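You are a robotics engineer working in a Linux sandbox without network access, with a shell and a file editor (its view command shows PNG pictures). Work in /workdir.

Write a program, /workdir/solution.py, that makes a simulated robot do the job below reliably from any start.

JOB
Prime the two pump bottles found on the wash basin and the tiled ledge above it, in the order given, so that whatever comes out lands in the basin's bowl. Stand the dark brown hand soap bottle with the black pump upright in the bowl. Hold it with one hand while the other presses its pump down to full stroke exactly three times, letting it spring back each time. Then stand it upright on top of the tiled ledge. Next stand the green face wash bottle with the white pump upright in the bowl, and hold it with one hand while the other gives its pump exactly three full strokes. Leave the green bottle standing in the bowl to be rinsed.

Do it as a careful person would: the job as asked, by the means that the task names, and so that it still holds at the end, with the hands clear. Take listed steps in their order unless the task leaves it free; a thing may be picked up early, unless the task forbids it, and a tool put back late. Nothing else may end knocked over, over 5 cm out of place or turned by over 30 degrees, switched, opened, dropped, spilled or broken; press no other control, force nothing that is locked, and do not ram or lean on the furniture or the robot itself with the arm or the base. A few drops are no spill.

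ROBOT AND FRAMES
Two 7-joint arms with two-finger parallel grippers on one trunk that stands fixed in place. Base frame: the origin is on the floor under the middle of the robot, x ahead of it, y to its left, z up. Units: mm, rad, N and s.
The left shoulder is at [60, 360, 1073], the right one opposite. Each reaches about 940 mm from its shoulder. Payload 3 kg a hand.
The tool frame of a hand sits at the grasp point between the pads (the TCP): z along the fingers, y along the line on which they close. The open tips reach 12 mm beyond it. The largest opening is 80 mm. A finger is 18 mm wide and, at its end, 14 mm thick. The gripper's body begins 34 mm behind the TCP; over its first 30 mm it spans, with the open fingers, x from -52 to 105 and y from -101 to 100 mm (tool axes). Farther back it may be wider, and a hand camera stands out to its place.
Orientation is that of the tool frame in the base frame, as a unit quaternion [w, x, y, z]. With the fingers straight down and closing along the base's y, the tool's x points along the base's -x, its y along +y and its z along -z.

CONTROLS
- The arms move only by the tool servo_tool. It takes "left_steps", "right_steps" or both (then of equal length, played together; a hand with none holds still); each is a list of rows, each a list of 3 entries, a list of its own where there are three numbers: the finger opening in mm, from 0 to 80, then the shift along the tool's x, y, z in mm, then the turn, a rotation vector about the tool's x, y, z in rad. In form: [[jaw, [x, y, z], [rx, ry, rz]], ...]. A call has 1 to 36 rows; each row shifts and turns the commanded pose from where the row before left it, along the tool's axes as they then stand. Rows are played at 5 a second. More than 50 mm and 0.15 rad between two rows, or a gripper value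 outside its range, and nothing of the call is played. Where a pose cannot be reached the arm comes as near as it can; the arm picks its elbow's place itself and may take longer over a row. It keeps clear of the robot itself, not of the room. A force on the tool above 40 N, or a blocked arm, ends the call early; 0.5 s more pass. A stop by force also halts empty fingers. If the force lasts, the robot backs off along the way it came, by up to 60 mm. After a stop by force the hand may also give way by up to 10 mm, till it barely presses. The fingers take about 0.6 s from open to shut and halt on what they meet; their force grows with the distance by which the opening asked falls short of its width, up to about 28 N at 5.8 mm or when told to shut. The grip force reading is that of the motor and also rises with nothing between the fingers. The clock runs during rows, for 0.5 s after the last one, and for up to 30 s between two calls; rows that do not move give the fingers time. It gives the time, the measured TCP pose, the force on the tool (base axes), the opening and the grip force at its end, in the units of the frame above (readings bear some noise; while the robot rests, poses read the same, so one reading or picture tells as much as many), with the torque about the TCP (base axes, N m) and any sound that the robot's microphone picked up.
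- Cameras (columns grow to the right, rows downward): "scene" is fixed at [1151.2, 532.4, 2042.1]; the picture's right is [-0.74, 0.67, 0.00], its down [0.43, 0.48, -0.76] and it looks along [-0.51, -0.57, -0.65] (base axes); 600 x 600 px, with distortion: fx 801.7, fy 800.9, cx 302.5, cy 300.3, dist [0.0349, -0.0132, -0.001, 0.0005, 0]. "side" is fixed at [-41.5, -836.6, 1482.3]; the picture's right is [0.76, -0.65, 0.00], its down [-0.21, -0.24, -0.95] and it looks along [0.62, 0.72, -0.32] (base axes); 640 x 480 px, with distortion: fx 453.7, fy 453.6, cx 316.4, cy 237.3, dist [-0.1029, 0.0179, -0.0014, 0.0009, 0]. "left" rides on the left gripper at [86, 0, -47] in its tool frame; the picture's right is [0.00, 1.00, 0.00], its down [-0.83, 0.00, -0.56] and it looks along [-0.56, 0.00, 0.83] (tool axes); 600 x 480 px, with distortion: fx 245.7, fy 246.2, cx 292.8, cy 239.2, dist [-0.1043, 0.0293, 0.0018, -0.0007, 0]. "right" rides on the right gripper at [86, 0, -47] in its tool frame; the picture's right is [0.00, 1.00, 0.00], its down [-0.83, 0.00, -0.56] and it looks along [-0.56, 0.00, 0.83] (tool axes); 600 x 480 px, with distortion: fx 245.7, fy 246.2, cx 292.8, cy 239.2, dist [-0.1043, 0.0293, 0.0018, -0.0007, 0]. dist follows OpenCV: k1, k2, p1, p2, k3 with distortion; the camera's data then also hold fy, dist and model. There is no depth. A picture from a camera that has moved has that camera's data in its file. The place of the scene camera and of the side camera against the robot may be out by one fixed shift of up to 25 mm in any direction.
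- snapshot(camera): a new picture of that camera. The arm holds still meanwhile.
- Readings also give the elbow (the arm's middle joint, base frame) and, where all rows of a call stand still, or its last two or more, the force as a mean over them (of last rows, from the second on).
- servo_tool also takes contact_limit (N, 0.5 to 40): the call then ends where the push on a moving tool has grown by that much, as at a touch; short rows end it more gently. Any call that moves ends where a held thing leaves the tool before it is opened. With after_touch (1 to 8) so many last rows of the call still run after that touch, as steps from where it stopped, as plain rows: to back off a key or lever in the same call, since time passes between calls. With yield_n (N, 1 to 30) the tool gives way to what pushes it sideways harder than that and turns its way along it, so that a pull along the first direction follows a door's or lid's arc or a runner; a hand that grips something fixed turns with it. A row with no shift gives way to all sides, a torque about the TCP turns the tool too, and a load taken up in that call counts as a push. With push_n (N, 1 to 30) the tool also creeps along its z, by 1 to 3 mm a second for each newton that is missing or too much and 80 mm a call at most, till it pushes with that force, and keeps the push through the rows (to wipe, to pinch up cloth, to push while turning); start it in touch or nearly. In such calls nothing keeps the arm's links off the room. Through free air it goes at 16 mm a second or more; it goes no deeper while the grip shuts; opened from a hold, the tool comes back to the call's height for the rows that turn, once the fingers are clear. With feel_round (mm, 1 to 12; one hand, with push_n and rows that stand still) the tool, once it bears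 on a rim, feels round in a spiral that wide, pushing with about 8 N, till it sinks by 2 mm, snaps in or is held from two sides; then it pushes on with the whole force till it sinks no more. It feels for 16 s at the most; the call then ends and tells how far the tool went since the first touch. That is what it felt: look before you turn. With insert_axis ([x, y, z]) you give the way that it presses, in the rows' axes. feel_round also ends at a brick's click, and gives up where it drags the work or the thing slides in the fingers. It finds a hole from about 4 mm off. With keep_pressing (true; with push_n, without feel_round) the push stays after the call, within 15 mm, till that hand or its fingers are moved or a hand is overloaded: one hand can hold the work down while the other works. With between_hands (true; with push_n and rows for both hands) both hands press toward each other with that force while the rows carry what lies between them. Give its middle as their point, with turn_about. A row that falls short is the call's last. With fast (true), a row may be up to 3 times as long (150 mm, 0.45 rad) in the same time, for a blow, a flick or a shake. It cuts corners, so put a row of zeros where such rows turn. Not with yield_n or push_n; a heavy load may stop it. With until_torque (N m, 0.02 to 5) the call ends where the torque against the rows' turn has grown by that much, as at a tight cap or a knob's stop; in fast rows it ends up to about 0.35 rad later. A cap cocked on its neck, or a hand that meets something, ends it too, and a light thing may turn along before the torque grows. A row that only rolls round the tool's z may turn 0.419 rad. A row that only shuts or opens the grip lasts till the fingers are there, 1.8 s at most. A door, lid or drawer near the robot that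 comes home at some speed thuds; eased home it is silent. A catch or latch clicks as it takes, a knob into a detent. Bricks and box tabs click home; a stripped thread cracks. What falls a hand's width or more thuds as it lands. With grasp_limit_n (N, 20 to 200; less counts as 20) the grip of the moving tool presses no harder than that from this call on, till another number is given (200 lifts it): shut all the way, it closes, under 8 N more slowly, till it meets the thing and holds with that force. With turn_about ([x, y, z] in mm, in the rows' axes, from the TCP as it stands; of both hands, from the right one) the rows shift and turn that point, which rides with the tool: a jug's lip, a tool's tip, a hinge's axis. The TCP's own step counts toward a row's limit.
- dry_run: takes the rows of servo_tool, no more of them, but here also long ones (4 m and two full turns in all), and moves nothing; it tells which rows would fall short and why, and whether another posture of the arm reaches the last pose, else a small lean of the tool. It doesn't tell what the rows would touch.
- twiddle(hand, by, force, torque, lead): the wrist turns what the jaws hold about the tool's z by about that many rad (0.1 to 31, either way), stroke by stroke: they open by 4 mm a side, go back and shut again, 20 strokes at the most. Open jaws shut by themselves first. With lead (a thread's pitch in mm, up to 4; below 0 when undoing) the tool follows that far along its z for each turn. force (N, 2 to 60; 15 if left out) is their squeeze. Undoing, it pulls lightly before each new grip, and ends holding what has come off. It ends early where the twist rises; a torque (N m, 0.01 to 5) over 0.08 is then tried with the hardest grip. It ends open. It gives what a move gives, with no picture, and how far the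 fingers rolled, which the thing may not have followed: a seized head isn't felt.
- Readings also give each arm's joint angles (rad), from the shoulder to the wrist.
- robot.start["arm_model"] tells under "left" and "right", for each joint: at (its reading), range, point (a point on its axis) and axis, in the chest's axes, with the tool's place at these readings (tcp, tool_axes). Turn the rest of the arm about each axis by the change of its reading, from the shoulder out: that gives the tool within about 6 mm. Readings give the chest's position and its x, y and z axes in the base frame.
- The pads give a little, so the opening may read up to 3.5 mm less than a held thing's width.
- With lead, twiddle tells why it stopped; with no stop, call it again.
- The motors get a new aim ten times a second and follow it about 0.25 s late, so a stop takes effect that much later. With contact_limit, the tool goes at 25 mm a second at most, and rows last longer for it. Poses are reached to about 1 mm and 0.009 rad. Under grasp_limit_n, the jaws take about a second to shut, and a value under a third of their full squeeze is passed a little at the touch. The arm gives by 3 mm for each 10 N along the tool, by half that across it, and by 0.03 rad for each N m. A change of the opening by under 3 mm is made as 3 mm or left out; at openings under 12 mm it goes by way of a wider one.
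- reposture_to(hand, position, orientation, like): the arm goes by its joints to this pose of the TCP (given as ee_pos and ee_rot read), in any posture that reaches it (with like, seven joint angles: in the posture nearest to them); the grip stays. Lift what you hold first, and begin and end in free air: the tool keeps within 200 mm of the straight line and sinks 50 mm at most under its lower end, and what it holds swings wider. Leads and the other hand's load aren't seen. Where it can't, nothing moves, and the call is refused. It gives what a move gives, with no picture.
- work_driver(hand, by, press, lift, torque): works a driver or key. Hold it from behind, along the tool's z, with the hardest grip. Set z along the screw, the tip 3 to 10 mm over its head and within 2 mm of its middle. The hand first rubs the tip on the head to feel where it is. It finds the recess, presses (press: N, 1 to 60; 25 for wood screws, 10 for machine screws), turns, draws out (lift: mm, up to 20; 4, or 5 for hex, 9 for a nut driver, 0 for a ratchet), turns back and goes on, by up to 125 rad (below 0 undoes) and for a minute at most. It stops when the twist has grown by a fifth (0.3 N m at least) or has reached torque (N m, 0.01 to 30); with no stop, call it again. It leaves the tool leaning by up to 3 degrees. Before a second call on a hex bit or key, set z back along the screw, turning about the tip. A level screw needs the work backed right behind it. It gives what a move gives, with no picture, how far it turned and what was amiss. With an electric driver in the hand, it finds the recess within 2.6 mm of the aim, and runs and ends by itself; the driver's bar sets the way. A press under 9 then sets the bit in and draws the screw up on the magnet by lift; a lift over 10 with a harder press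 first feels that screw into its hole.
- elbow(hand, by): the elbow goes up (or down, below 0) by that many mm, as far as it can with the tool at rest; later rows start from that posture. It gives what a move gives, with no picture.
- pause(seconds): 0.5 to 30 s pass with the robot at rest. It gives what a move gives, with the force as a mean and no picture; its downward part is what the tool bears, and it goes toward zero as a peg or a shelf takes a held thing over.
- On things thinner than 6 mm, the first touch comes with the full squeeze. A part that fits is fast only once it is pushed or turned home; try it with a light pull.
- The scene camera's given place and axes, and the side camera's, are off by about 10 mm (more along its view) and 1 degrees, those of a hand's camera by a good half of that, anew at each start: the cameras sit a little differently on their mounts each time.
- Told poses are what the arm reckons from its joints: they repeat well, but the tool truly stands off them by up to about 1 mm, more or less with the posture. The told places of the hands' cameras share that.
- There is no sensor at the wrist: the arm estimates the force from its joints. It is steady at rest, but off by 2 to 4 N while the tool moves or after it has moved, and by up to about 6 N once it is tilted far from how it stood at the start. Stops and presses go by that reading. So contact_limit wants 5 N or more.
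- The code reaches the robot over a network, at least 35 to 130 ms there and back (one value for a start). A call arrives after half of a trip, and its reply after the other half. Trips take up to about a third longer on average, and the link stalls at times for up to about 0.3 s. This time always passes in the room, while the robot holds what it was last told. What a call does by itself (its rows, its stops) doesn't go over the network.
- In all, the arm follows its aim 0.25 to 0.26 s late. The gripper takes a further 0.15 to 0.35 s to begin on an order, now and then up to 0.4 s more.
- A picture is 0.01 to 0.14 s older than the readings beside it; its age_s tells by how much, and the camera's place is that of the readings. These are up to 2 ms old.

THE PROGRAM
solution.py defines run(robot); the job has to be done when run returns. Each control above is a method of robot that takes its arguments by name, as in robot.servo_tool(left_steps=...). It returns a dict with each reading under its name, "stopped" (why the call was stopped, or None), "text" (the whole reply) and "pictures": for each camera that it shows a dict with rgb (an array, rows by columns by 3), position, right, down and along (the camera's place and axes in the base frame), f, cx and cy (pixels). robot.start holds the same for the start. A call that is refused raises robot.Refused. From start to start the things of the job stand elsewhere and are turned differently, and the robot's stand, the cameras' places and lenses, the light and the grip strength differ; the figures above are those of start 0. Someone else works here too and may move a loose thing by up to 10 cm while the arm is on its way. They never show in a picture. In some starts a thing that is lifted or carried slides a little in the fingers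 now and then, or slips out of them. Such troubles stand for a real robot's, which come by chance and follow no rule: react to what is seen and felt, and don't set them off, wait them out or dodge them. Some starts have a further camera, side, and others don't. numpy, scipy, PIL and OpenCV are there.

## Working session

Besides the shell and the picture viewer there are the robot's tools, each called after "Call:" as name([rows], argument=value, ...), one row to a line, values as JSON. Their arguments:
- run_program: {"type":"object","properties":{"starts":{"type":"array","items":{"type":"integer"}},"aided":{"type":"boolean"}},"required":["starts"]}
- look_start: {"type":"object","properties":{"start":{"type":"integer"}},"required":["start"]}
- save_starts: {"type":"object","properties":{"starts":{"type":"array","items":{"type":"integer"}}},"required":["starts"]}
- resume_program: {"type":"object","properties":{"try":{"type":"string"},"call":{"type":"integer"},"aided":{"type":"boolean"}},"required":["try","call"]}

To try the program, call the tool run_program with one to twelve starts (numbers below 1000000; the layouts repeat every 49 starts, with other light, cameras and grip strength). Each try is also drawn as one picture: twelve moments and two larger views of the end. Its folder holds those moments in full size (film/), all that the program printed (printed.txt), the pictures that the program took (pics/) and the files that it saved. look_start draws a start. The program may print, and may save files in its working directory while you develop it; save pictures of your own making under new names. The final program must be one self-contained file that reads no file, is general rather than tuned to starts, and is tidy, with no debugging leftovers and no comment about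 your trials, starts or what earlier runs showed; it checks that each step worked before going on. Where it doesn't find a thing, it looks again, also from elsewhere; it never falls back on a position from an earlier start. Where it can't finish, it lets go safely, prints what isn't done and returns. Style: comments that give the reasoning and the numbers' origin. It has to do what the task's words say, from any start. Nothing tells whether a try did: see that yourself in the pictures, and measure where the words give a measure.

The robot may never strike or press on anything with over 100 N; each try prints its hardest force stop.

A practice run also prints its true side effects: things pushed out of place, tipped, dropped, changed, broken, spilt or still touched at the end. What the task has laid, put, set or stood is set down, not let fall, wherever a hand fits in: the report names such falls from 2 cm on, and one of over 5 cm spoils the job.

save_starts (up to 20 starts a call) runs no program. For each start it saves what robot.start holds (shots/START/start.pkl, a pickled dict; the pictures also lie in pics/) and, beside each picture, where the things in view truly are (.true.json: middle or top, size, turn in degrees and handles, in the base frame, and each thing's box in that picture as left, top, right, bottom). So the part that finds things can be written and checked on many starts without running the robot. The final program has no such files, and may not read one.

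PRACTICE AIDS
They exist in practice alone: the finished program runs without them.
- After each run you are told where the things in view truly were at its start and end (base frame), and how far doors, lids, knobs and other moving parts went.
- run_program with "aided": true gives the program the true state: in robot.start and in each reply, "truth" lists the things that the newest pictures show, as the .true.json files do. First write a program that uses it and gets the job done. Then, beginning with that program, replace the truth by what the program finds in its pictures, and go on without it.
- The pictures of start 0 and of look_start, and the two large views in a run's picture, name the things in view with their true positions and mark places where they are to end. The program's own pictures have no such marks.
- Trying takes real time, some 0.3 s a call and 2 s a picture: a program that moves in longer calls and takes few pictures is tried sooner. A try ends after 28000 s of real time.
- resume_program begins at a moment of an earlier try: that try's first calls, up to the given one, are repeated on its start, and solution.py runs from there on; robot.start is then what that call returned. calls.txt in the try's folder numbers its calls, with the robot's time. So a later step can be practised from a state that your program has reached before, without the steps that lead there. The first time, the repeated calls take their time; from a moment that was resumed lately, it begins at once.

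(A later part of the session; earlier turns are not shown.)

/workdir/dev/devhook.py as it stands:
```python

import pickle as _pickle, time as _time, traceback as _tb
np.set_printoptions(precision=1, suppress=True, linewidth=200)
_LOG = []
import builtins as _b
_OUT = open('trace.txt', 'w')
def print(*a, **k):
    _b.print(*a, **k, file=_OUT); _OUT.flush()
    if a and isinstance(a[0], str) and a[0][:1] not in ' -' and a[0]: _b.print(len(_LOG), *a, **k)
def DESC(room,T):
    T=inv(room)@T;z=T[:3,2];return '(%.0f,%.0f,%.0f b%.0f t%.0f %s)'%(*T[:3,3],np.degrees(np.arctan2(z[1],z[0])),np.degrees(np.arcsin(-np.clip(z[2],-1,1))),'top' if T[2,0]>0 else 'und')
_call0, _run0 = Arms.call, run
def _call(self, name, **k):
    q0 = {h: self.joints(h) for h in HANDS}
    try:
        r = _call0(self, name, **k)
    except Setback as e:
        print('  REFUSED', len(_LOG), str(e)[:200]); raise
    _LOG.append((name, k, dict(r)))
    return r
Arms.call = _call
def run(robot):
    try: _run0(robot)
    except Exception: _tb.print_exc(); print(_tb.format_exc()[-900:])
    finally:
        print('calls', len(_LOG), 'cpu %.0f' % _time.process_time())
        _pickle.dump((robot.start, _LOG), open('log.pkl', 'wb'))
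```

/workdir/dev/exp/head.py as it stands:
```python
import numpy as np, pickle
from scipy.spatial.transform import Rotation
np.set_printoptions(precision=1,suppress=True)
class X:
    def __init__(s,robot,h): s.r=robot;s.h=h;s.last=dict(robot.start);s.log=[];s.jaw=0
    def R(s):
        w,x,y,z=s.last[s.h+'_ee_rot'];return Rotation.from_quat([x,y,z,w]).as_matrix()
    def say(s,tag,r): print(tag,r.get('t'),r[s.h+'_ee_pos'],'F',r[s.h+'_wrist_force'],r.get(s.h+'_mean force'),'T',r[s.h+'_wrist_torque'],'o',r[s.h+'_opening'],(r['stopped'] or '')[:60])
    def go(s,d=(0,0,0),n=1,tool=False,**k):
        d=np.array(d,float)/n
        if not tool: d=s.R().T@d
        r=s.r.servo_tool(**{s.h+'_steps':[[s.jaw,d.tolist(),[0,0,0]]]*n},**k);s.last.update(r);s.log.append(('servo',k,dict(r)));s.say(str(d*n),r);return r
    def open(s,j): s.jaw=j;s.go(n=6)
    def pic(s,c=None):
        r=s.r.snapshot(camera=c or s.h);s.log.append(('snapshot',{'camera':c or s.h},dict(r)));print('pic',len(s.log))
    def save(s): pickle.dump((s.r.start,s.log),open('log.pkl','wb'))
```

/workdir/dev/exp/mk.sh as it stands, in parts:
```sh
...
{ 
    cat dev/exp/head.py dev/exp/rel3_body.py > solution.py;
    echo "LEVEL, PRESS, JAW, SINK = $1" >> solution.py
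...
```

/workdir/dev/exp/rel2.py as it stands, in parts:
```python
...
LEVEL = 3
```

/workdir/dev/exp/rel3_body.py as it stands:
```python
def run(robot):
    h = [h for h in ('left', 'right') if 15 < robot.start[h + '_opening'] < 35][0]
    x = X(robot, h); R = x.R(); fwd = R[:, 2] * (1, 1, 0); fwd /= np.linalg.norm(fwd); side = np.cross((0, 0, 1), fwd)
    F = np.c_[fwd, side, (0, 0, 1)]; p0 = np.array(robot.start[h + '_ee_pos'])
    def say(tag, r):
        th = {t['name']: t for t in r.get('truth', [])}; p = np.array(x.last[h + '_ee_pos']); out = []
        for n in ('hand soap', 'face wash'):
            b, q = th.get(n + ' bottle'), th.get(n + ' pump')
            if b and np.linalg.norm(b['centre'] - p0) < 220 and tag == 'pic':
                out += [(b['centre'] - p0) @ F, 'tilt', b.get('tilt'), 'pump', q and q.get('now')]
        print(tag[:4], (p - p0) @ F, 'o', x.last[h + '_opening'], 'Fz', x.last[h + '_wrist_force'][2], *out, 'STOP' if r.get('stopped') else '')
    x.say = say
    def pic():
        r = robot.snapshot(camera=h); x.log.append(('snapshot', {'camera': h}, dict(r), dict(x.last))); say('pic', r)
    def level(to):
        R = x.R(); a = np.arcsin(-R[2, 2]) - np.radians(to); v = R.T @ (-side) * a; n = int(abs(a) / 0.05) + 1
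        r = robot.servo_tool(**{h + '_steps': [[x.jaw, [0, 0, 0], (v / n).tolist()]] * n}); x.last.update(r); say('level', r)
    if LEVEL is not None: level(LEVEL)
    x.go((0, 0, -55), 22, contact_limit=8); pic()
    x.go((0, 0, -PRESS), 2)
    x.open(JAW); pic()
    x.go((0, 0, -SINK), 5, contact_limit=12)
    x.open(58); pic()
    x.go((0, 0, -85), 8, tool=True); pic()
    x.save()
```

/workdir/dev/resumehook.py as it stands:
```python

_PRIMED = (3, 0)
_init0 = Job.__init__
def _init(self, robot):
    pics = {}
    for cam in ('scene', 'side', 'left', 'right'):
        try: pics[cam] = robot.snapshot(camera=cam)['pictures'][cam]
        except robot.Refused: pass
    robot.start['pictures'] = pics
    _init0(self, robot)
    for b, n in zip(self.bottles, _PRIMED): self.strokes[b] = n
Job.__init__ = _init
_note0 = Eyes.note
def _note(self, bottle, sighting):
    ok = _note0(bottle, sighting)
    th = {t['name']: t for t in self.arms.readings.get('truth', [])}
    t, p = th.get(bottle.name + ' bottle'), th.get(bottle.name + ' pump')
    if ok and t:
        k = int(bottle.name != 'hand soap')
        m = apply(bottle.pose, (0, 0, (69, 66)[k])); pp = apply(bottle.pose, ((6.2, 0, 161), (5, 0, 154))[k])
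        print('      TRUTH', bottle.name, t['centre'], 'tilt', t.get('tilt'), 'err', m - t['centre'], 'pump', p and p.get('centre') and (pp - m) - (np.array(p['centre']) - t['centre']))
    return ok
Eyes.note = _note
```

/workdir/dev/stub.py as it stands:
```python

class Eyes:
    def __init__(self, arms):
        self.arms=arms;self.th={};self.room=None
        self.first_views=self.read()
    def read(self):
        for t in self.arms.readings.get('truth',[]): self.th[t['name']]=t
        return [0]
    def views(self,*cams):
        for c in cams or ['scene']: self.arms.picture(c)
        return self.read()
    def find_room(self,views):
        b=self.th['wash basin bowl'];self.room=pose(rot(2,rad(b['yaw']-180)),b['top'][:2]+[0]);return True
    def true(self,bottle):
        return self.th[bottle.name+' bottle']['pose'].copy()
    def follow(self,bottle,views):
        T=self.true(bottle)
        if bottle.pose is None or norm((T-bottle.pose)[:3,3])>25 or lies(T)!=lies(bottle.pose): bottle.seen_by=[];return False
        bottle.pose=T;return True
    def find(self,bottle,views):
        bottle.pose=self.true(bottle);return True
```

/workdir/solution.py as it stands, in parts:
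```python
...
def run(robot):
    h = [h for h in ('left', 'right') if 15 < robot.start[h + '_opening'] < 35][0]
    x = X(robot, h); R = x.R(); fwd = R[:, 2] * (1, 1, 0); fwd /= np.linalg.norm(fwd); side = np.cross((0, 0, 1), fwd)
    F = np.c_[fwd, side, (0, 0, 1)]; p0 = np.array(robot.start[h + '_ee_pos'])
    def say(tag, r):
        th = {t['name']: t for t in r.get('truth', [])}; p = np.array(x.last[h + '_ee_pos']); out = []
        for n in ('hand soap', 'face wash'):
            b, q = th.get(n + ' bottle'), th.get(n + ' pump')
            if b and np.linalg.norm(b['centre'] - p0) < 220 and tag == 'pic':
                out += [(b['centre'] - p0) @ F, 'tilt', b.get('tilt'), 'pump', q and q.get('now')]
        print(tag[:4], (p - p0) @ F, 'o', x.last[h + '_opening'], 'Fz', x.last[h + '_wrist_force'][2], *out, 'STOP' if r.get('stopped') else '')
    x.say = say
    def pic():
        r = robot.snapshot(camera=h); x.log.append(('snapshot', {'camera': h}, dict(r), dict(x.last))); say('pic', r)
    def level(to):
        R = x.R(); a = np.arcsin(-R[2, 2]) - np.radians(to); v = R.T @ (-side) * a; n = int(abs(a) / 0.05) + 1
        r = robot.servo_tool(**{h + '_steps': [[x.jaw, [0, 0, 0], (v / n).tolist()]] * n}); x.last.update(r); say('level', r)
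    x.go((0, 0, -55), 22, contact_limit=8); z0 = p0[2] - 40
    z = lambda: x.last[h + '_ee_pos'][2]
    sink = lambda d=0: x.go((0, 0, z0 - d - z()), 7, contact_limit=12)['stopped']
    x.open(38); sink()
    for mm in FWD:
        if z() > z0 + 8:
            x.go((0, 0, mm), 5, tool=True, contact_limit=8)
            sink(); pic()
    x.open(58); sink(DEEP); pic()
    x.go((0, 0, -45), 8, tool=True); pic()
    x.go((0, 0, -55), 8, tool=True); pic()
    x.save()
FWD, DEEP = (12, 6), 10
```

Call:
resume_program(try="032_start225", call=34, aided=true)

```text
start 225: the program ran to its end; ended at 95 s after 16 calls; force stops 0; side effects: hand soap is still touched; hand soap pump is still touched; picture: runs/041_start225/film.png
truly, at the start (base frame, mm): hand soap bottle middle [622.0, 87.0, 949.0], turned 128.0 degrees; wash basin bowl top [410.0, 205.0, 766.0], turned -180.0 degrees; hand soap pump middle [628.0, 84.0, 1041.0], slid to -0.0 (shut 0.0, open 11.0); tiled ledge top [800.0, -150.0, 1195.0], turned -180.0 degrees; face wash bottle middle [733.0, 351.0, 1261.0], turned -150.0 degrees; face wash pump middle [730.0, 356.0, 1349.0], slid to -0.0 (shut 0.0, open 11.0); deodorant cap middle [782.0, -398.0, 1306.0], turned -120.0 degrees; deodorant stick middle [782.0, -398.0, 1245.0], turned -120.0 degrees; body oil cap middle [778.0, -458.0, 1311.0], turned -120.0 degrees; body oil bottle middle [778.0, -458.0, 1248.0], turned -120.0 degrees; serum bottle middle [822.0, -376.0, 1265.0], turned -120.0 degrees; serum cap middle [822.0, -376.0, 1348.0], turned -120.0 degrees; hair paste cap middle [782.0, -515.0, 1270.0], turned -120.0 degrees; black basket middle [824.0, -452.0, 1242.0], turned 180.0 degrees; perfume cap middle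 [824.0, -478.0, 1341.0], turned -120.0 degrees; perfume bottle middle [824.0, -478.0, 1261.0], turned -120.0 degrees
truly, at the end (base frame, mm): hand soap bottle middle [399.0, 110.0, 871.0], turned 148.0 degrees; wash basin bowl top [410.0, 205.0, 766.0], turned -180.0 degrees; hand soap pump middle [406.0, 119.0, 962.0], slid to -0.0 (shut 0.0, open 11.0); tiled ledge top [800.0, -150.0, 1195.0], turned -180.0 degrees; face wash bottle middle [733.0, 351.0, 1261.0], turned -150.0 degrees; face wash pump middle [730.0, 356.0, 1349.0], slid to -0.0 (shut 0.0, open 11.0); basin tap lever middle [630.0, 217.0, 1009.0], turned to -0.0 degrees (shut 0.0, open 24.0); basin tap collar middle [648.0, 217.0, 989.0], turned to 0.0 degrees (shut -45.0, open 45.0); basin plug middle [650.0, 450.0, 893.0], turned -180.0 degrees
truly, parts that move: hand soap pump slides from 0 (shut) to 11 (open) mm: -0 at the start, -0 to -0 on the way, -0 at the end; face wash pump slides from 0 (shut) to 11 (open) mm: -0 at the start, -0 to -0 on the way, -0 at the end; basin tap lever turns from 0 (shut) to 24 (open) degrees: -0 at the start, -0 to -0 on the way, -0 at the end; basin tap collar turns from -45 (shut) to 45 (open) degrees: 0 at the start, 0 to 0 on the way, 0 at the end
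[-51 [  0.1  -0.3 -19.2] o 23.2 Fz 1.3 STOP
[0.  [  0.1  -0.3 -19.2] o 38.2 Fz 0.6 
[-19 [  0.1  -0.6 -19.5] o 38.2 Fz 2.3 STOP
[ 0. [  6.2  -1.  -19.4] o 38.2 Fz 6.1 STOP
[-19 [  5.6  -0.5 -19.4] o 38.2 Fz 3.6 STOP
pic [  5.6  -0.5 -19.4] o 38.2 Fz 3.6 [ -4.6 -10.3 -98.4] tilt 10 pump -0.0 
[0.  [ 11.4   0.1 -19.8] o 38.3 Fz 8.4 
[-19 [ 12.2  -0.7 -19.5] o 38.3 Fz 5.4 STOP
pic [ 12.2  -0.7 -19.5] o 38.3 Fz 5.4 [  0.2 -11.7 -98.4] tilt 11 pump -0.0 
[0.  [ 11.7  -0.5 -19.9] o 58.2 Fz -0.9 
[-28 [ 12.   -1.1 -19.9] o 58.3 Fz 3.5 STOP
pic [ 12.   -1.1 -19.9] o 58.3 Fz 3.5 [  2.9 -19.3 -99.4] tilt 9 pump -0.0 
[  0 [-30.4  -0.1  -5.6] o 58.2 Fz -2.9 
pic [-30.4  -0.1  -5.6] o 58.2 Fz -2.9 [-35.3 -19.3 -86.4] tilt 7 pump -0.0 
[  0 [-82.5  -0.4  13.3] o 58.2 Fz -1.3 
pic [-82.5  -0.4  13.3] o 58.2 Fz -1.3 [-88.1 -20.4 -67.4] tilt 7 pump -0.0
```

Call:
resume_program(try="019_start225", call=105, aided=true)

```text
start 225: the program ran to its end; ended at 233 s after 16 calls; force stops 0; side effects: none; picture: runs/042_start225/film.png
truly, at the start (base frame, mm): hand soap bottle middle [622.0, 87.0, 949.0], turned 128.0 degrees; wash basin bowl top [410.0, 205.0, 766.0], turned -180.0 degrees; hand soap pump middle [628.0, 84.0, 1041.0], slid to -0.0 (shut 0.0, open 11.0); tiled ledge top [800.0, -150.0, 1195.0], turned -180.0 degrees; face wash bottle middle [733.0, 351.0, 1261.0], turned -150.0 degrees; face wash pump middle [730.0, 356.0, 1349.0], slid to -0.0 (shut 0.0, open 11.0); deodorant cap middle [782.0, -398.0, 1306.0], turned -120.0 degrees; deodorant stick middle [782.0, -398.0, 1245.0], turned -120.0 degrees; body oil cap middle [778.0, -458.0, 1311.0], turned -120.0 degrees; body oil bottle middle [778.0, -458.0, 1248.0], turned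 -120.0 degrees; serum bottle middle [822.0, -376.0, 1265.0], turned -120.0 degrees; serum cap middle [822.0, -376.0, 1348.0], turned -120.0 degrees; hair paste cap middle [782.0, -515.0, 1270.0], turned -120.0 degrees; black basket middle [824.0, -452.0, 1242.0], turned 180.0 degrees; perfume cap middle [824.0, -478.0, 1341.0], turned -120.0 degrees; perfume bottle middle [824.0, -478.0, 1261.0], turned -120.0 degrees
truly, at the end (base frame, mm): hand soap bottle middle [389.0, 262.0, 836.0], turned -164.0 degrees; wash basin bowl top [410.0, 205.0, 766.0], turned -180.0 degrees; hand soap pump middle [393.0, 266.0, 928.0], slid to -0.0 (shut 0.0, open 11.0); tiled ledge top [800.0, -150.0, 1195.0], turned -180.0 degrees; face wash bottle middle [733.0, 351.0, 1261.0], turned -150.0 degrees; face wash pump middle [730.0, 356.0, 1349.0], slid to -0.0 (shut 0.0, open 11.0); basin tap lever middle [630.0, 217.0, 1009.0], turned to -0.0 degrees (shut 0.0, open 24.0); basin tap collar middle [648.0, 217.0, 989.0], turned to 0.0 degrees (shut -45.0, open 45.0); basin plug middle [650.0, 450.0, 893.0], turned -180.0 degrees
truly, parts that move: hand soap pump slides from 0 (shut) to 11 (open) mm: -0 at the start, -0 to -0 on the way, -0 at the end; face wash pump slides from 0 (shut) to 11 (open) mm: -0 at the start, -0 to -0 on the way, -0 at the end; basin tap lever turns from 0 (shut) to 24 (open) degrees: -0 at the start, -0 to -0 on the way, -0 at the end; basin tap collar turns from -45 (shut) to 45 (open) degrees: 0 at the start, 0 to 0 on the way, 0 at the end
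[51. [  0.6  -0.4 -21.1] o 23.5 Fz -0.7 STOP
[0.  [  0.7  -0.4 -21.6] o 38.5 Fz -2.8 
[17. [  0.8  -1.  -22.4] o 38.6 Fz -0.2 STOP
[ 0. [  4.9  -0.7 -22.1] o 38.5 Fz 1.8 STOP
[16. [  5.1  -0.8 -22.9] o 38.6 Fz -2.4 STOP
pic [  5.1  -0.8 -22.9] o 38.6 Fz -2.4 [   5.8   -8.1 -104.2] tilt 0 pump -0.0 
[0.  [ 10.6  -0.6 -24.2] o 38.6 Fz -1.5 
[14. [ 11.2  -1.3 -26.4] o 38.7 Fz 0.0 STOP
pic [ 11.2  -1.3 -26.4] o 38.7 Fz 0.0 [   5.8   -8.1 -104.2] tilt 0 pump -0.0 
[0.  [ 10.7  -0.2 -26.7] o 57.8 Fz -2.7 
[21. [ 11.3  -0.4 -50.3] o 57.8 Fz -0.6 
pic [ 11.3  -0.4 -50.3] o 57.8 Fz -0.6 [   5.8   -8.1 -104.2] tilt 0 pump -0.0 
[  0 [-30.9  -0.1 -34.3] o 57.8 Fz -2.2 
pic [-30.9  -0.1 -34.3] o 57.8 Fz -2.2 [   5.8   -8.1 -104.2] tilt 0 pump -0.0 
[  0 [-82.5  -0.2 -15.4] o 57.8 Fz -2.8 
pic [-82.5  -0.2 -15.4] o 57.8 Fz -2.8 [   5.8   -8.1 -104.2] tilt 0 pump -0.0
```

```bash
cd /workdir
python3 - <<'EOF'
s=open('dev/exp/rel3_body.py').read()
a=s.index("    if LEVEL is not None")
s=s[:a]+'''    x.go((0, 0, -55), 22, contact_limit=8); z0 = p0[2] - 40
    z = lambda: x.last[h + '_ee_pos'][2]
    sink = lambda d=0: x.go((0, 0, z0 - d - z()), 7, contact_limit=12)['stopped']
    x.open(38); sink()
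    x.open(58); sink(DEEP); pic()
    for mm in FWD:
        if z() > z0 + 8:
            x.go((0, 0, mm), 5, tool=True, contact_limit=8)
            sink(DEEP); pic()
    x.go(side * SIDE, 4, contact_limit=8)
    x.go((0, 0, -45), 8, tool=True); pic()
    x.go((0, 0, -55), 8, tool=True); pic()
    x.save()
'''
open('dev/exp/rel9_body.py','w').write(s)
EOF
cat dev/exp/head.py dev/exp/rel9_body.py > solution.py; echo "FWD, DEEP, SIDE = (12, -12, 12, -12, 12), 10, 13" >> solution.py
```

```text
(no output)
```

Call:
resume_program(try="025_start258", call=107, aided=true)

```text
start 258: the program ran to its end; ended at 241 s after 14 calls; force stops 0; side effects: none; picture: runs/043_start258/film.png
truly, at the start (base frame, mm): hand soap bottle middle [647.0, -15.0, 949.0], turned -13.0 degrees; wash basin bowl top [410.0, 155.0, 766.0], turned 180.0 degrees; hand soap pump middle [641.0, -17.0, 1041.0], slid to -0.0 (shut 0.0, open 11.0); tiled ledge top [800.0, -200.0, 1195.0], turned 180.0 degrees; face wash bottle middle [766.0, -69.0, 1261.0], turned -72.0 degrees; face wash pump middle [761.0, -71.0, 1349.0], slid to -0.0 (shut 0.0, open 11.0)
truly, at the end (base frame, mm): hand soap bottle middle [723.0, 342.0, 1264.0], turned 21.0 degrees; wash basin bowl top [410.0, 155.0, 766.0], turned 180.0 degrees; hand soap pump middle [719.0, 337.0, 1356.0], slid to -0.0 (shut 0.0, open 11.0); tiled ledge top [800.0, -200.0, 1195.0], turned 180.0 degrees; face wash bottle middle [766.0, -69.0, 1261.0], turned -72.0 degrees; face wash pump middle [761.0, -71.0, 1349.0], slid to -0.0 (shut 0.0, open 11.0); empty plaster box middle [771.0, 508.0, 1222.0], turned -110.0 degrees; basin tap lever middle [630.0, 167.0, 1009.0], turned to -0.0 degrees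 (shut 0.0, open 24.0); basin tap collar middle [648.0, 167.0, 989.0], turned to 0.0 degrees (shut -45.0, open 45.0)
truly, parts that move: hand soap pump slides from 0 (shut) to 11 (open) mm: -0 at the start, -0 to -0 on the way, -0 at the end; face wash pump slides from 0 (shut) to 11 (open) mm: -0 at the start, -0 to -0 on the way, -0 at the end; basin tap lever turns from 0 (shut) to 24 (open) degrees: -0 at the start, -0 to -0 on the way, -0 at the end; basin tap collar turns from -45 (shut) to 45 (open) degrees: 0 at the start, 0 to 0 on the way, 0 at the end
[-51 [  0.6   0.4 -21.2] o 23.2 Fz 1.4 STOP
[0.  [  0.7   0.6 -21.3] o 38.2 Fz 1.5 
[-17 [  0.3   0.6 -21.3] o 38.2 Fz 2.9 STOP
[0.  [  0.1   0.5 -21.6] o 58.2 Fz 2.5 
[-26 [  0.5   0.8 -22.5] o 58.2 Fz 2.2 STOP
pic [  0.5   0.8 -22.5] o 58.2 Fz 2.2 [ -12.7   13.4 -100.9] tilt 15 pump -0.0 
[ 0. [ 11.6   0.3 -26.5] o 58.2 Fz 1.9 
[-22 [ 10.9   0.2 -49.9] o 58.2 Fz 2.7 
pic [ 10.9   0.2 -49.9] o 58.2 Fz 2.7 [ -18.1   13.6 -100.9] tilt 11 pump -0.0 
[ -0 [ 11.   13.2 -50. ] o 58.2 Fz 3.1 
[  0 [-30.5  13.4 -34.8] o 58.2 Fz 0.1 
pic [-30.5  13.4 -34.8] o 58.2 Fz 0.1 [ -38.5   20.  -102.9] tilt 3 pump -0.0 
[  0 [-83.   13.7 -15.4] o 58.3 Fz 2.7 
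pic [-83.   13.7 -15.4] o 58.3 Fz 2.7 [ -61.8   28.6 -104.9] tilt 0 pump -0.0
```

```bash
cd /workdir && cp dev/final_v6.py solution.py && ls && wc -l src/* && diff -r dev/src_v6 src; cat build.py
```

```text
build.py
dev
kin.py
mont.py
ortho.py
pics
runs
shots
solution.py
src
start0
summ.py
trace.txt
truth.py
view
  239 src/1_base.py
  170 src/2_world.py
  400 src/3_plan.py
   69 src/4_arms.py
  158 src/5_a_room.py
  266 src/5_b_bottles.py
  348 src/6_job.py
 1650 total
diff -r dev/src_v6/3_plan.py src/3_plan.py
12a13
> NECK = 20.0             # or this far, if a finger under the nozzle catches it and slips in above the collar
17c18
< Grips = namedtuple("Grips", "tool jaw width merit")
---
> Grips = namedtuple("Grips", "tool jaw width catch merit")
19c20
< Transfer = namedtuple("Transfer", "hand visit tool width carry away merit")
---
> Transfer = namedtuple("Transfer", "hand visit grip carry away merit")
66c67
<         kind = Grips(tool, jaw * same, width * same, merit + 16 * catch + 1.5 * np.minimum(gap, 8) - 4 * tilt)
---
>         kind = Grips(tool, jaw * same, width * same, catch, merit + 16 * catch + 1.5 * np.minimum(gap, 8) - 4 * tilt)
162a164,173
>     def levelled(self, hand, T, jaw, bottles):
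>         """The tool pose T with its fingers as nearly level as fits, on the way down to it and out of it."""
>         tilt, obstacles = np.arcsin(-T[2, 2]), self.around(hand, bottles)
>         for rise in np.arange(tilt - rad(2), 0, -rad(4)):
>             level = T @ pose(rot(1, np.sign(T[2, 0]) * rise))
>             way = [shifted(level, (LIFT - NECK) * UP), shifted(level, -3 * UP), backed(level, STAND_OFF / 2)]
>             if obstacles.hand_gap(np.array(way), jaw).min() > LEAST_GAP and self.arm_fits(hand, way, obstacles):
>                 return level
>         return T
> 
387c398
<                     best = Transfer(hand, subset(visits, i[k]), tool[k], grips.width[g[i[k]]],
---
>                     best = Transfer(hand, subset(visits, i[k]), subset(grips, g[i[k]]),
diff -r dev/src_v6/6_job.py src/6_job.py
136,137c136,137
<     def set_down(self, hand, end, grip, jaw):
<         """Lower the bottle till it stands and let go, leaving the open hand at the pose end.
---
>     def set_down(self, bottle, transfer, end, held):
>         """Lower the bottle till it stands and let go; held is the opening with which it was taken.
139,141c139,141
<         A bottle that has slid stands sooner.  The force is an estimate, off by up to 6 N, so a touch
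<         counts from 8 N, and an early one is tried with a push, unless the pads are on the pump's
<         head, which that would work.
---
>         A bottle that has slid stands sooner than at the tool pose end.  The force is an estimate,
>         off by up to 6 N, so a touch counts from 8 N, and an early one is tried with a push, unless
>         the pads are on the pump's head, which that would work.
143c143
<         arms = self.arms
---
>         arms, hand, jaw = self.arms, transfer.hand, transfer.visit.jaw
144a145,151
>         # A finger (18 mm) only just fits between collar and nozzle (20 mm).  Once it has slipped in there
>         # the bottle leans as the finger does, and stays hooked on it unless the finger is made level.
>         hooked = transfer.grip.catch and arms.opening(hand) < held - 3
>         if hooked:
>             end = self.plan.levelled(hand, shifted(end, NECK * UP), jaw, self.others(bottle))
>             print('  hooked; levelled to', DESC(self.plan.room, end))  # DEV
>             arms.glide(hand, [shifted(end, (LIFT - NECK) * UP)], step=8)
151c158
<             if not early or arms.opening(hand) < grip - 2 or self.stands(hand):
---
>             if not early or arms.opening(hand) < held - 2 or self.stands(hand):
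154c161
<                     arms.set_jaw(hand, min(jaw, grip + 10))
---
>                     arms.set_jaw(hand, min(jaw, held + 10))
157c164,167
<                 return arms.set_jaw(hand, jaw)
---
>                 arms.set_jaw(hand, jaw)
>                 if hooked:
>                     arms.glide(hand, [backed(arms.tool(hand), STAND_OFF / 2)], step=4)
>                 return
160c170
<     def put_back(self, hand, way, start, grip, jaw):
---
>     def put_back(self, bottle, transfer, way, start, held):
162c172
<         arms = self.arms
---
>         arms, hand = self.arms, transfer.hand
166c176
<                 return self.set_down(hand, start, grip, jaw)
---
>                 return self.set_down(bottle, transfer, start, held)
176,178c186,188
<         arms, hand, jaw = self.arms, transfer.hand, transfer.visit.jaw
<         shift = self.take_hold(hand, transfer.visit, bottle, transfer.width, transfer.carry + transfer.away)
<         start, grip, (lift, via, over, end) = arms.tool(hand), arms.opening(hand), transfer.carry
---
>         arms, hand = self.arms, transfer.hand
>         shift = self.take_hold(hand, transfer.visit, bottle, transfer.grip.width, transfer.carry + transfer.away)
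>         start, held, (lift, via, over, end) = arms.tool(hand), arms.opening(hand), transfer.carry
184c194
<             if abs(arms.opening(hand) - grip) > 2:
---
>             if abs(arms.opening(hand) - held) > 2:
190c200
<             self.set_down(hand, end, grip, jaw)
---
>             self.set_down(bottle, transfer, end, held)
193c203
<             self.put_back(hand, way_back, start, grip, jaw)
---
>             self.put_back(bottle, transfer, way_back, start, held)
195c205
<         place = end @ inv(transfer.tool)
---
>         place = end @ inv(transfer.grip.tool)
268,269c278,279
<         """Where the bottle stands, in the room frame; nan if it lies or has never been seen."""
<         if bottle.pose is None or lies(bottle.pose):
---
>         """Where the bottle stands, in the room frame; nan if it lies, or wasn't seen in the last survey."""
>         if bottle in self.unseen or lies(bottle.pose):
339,340d348
<     for bottle in job.unseen:
<         print(f"The {bottle.name} bottle wasn't seen at the end.")
"""python3 build.py final|dev|stub"""
import sys,glob,re
mode=sys.argv[1];parts=sorted(glob.glob('/workdir/src/[1-9]_*.py'))
if mode=='stub': parts=[p for p in parts if '/5_' not in p];parts.insert(-1,'/workdir/dev/stub.py')
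text='\n'.join(open(p).read().rstrip('\n')+'\n' for p in parts)
if mode=='final': text=''.join(l for l in text.splitlines(True) if '# DEV' not in l)
else: text+=open('/workdir/dev/devhook.py').read()
if mode=='resume': text+=open('/workdir/dev/resumehook.py').read().replace('(3, 0)',sys.argv[2] if len(sys.argv)>2 else '(3, 0)')
text=re.sub(r'\n{2,}(# -{10})',r'\n\n\n\1',text)
compile(text,'solution.py','exec');open('/workdir/solution.py','w').write(text);print(mode,text.count('\n'),'lines')
```

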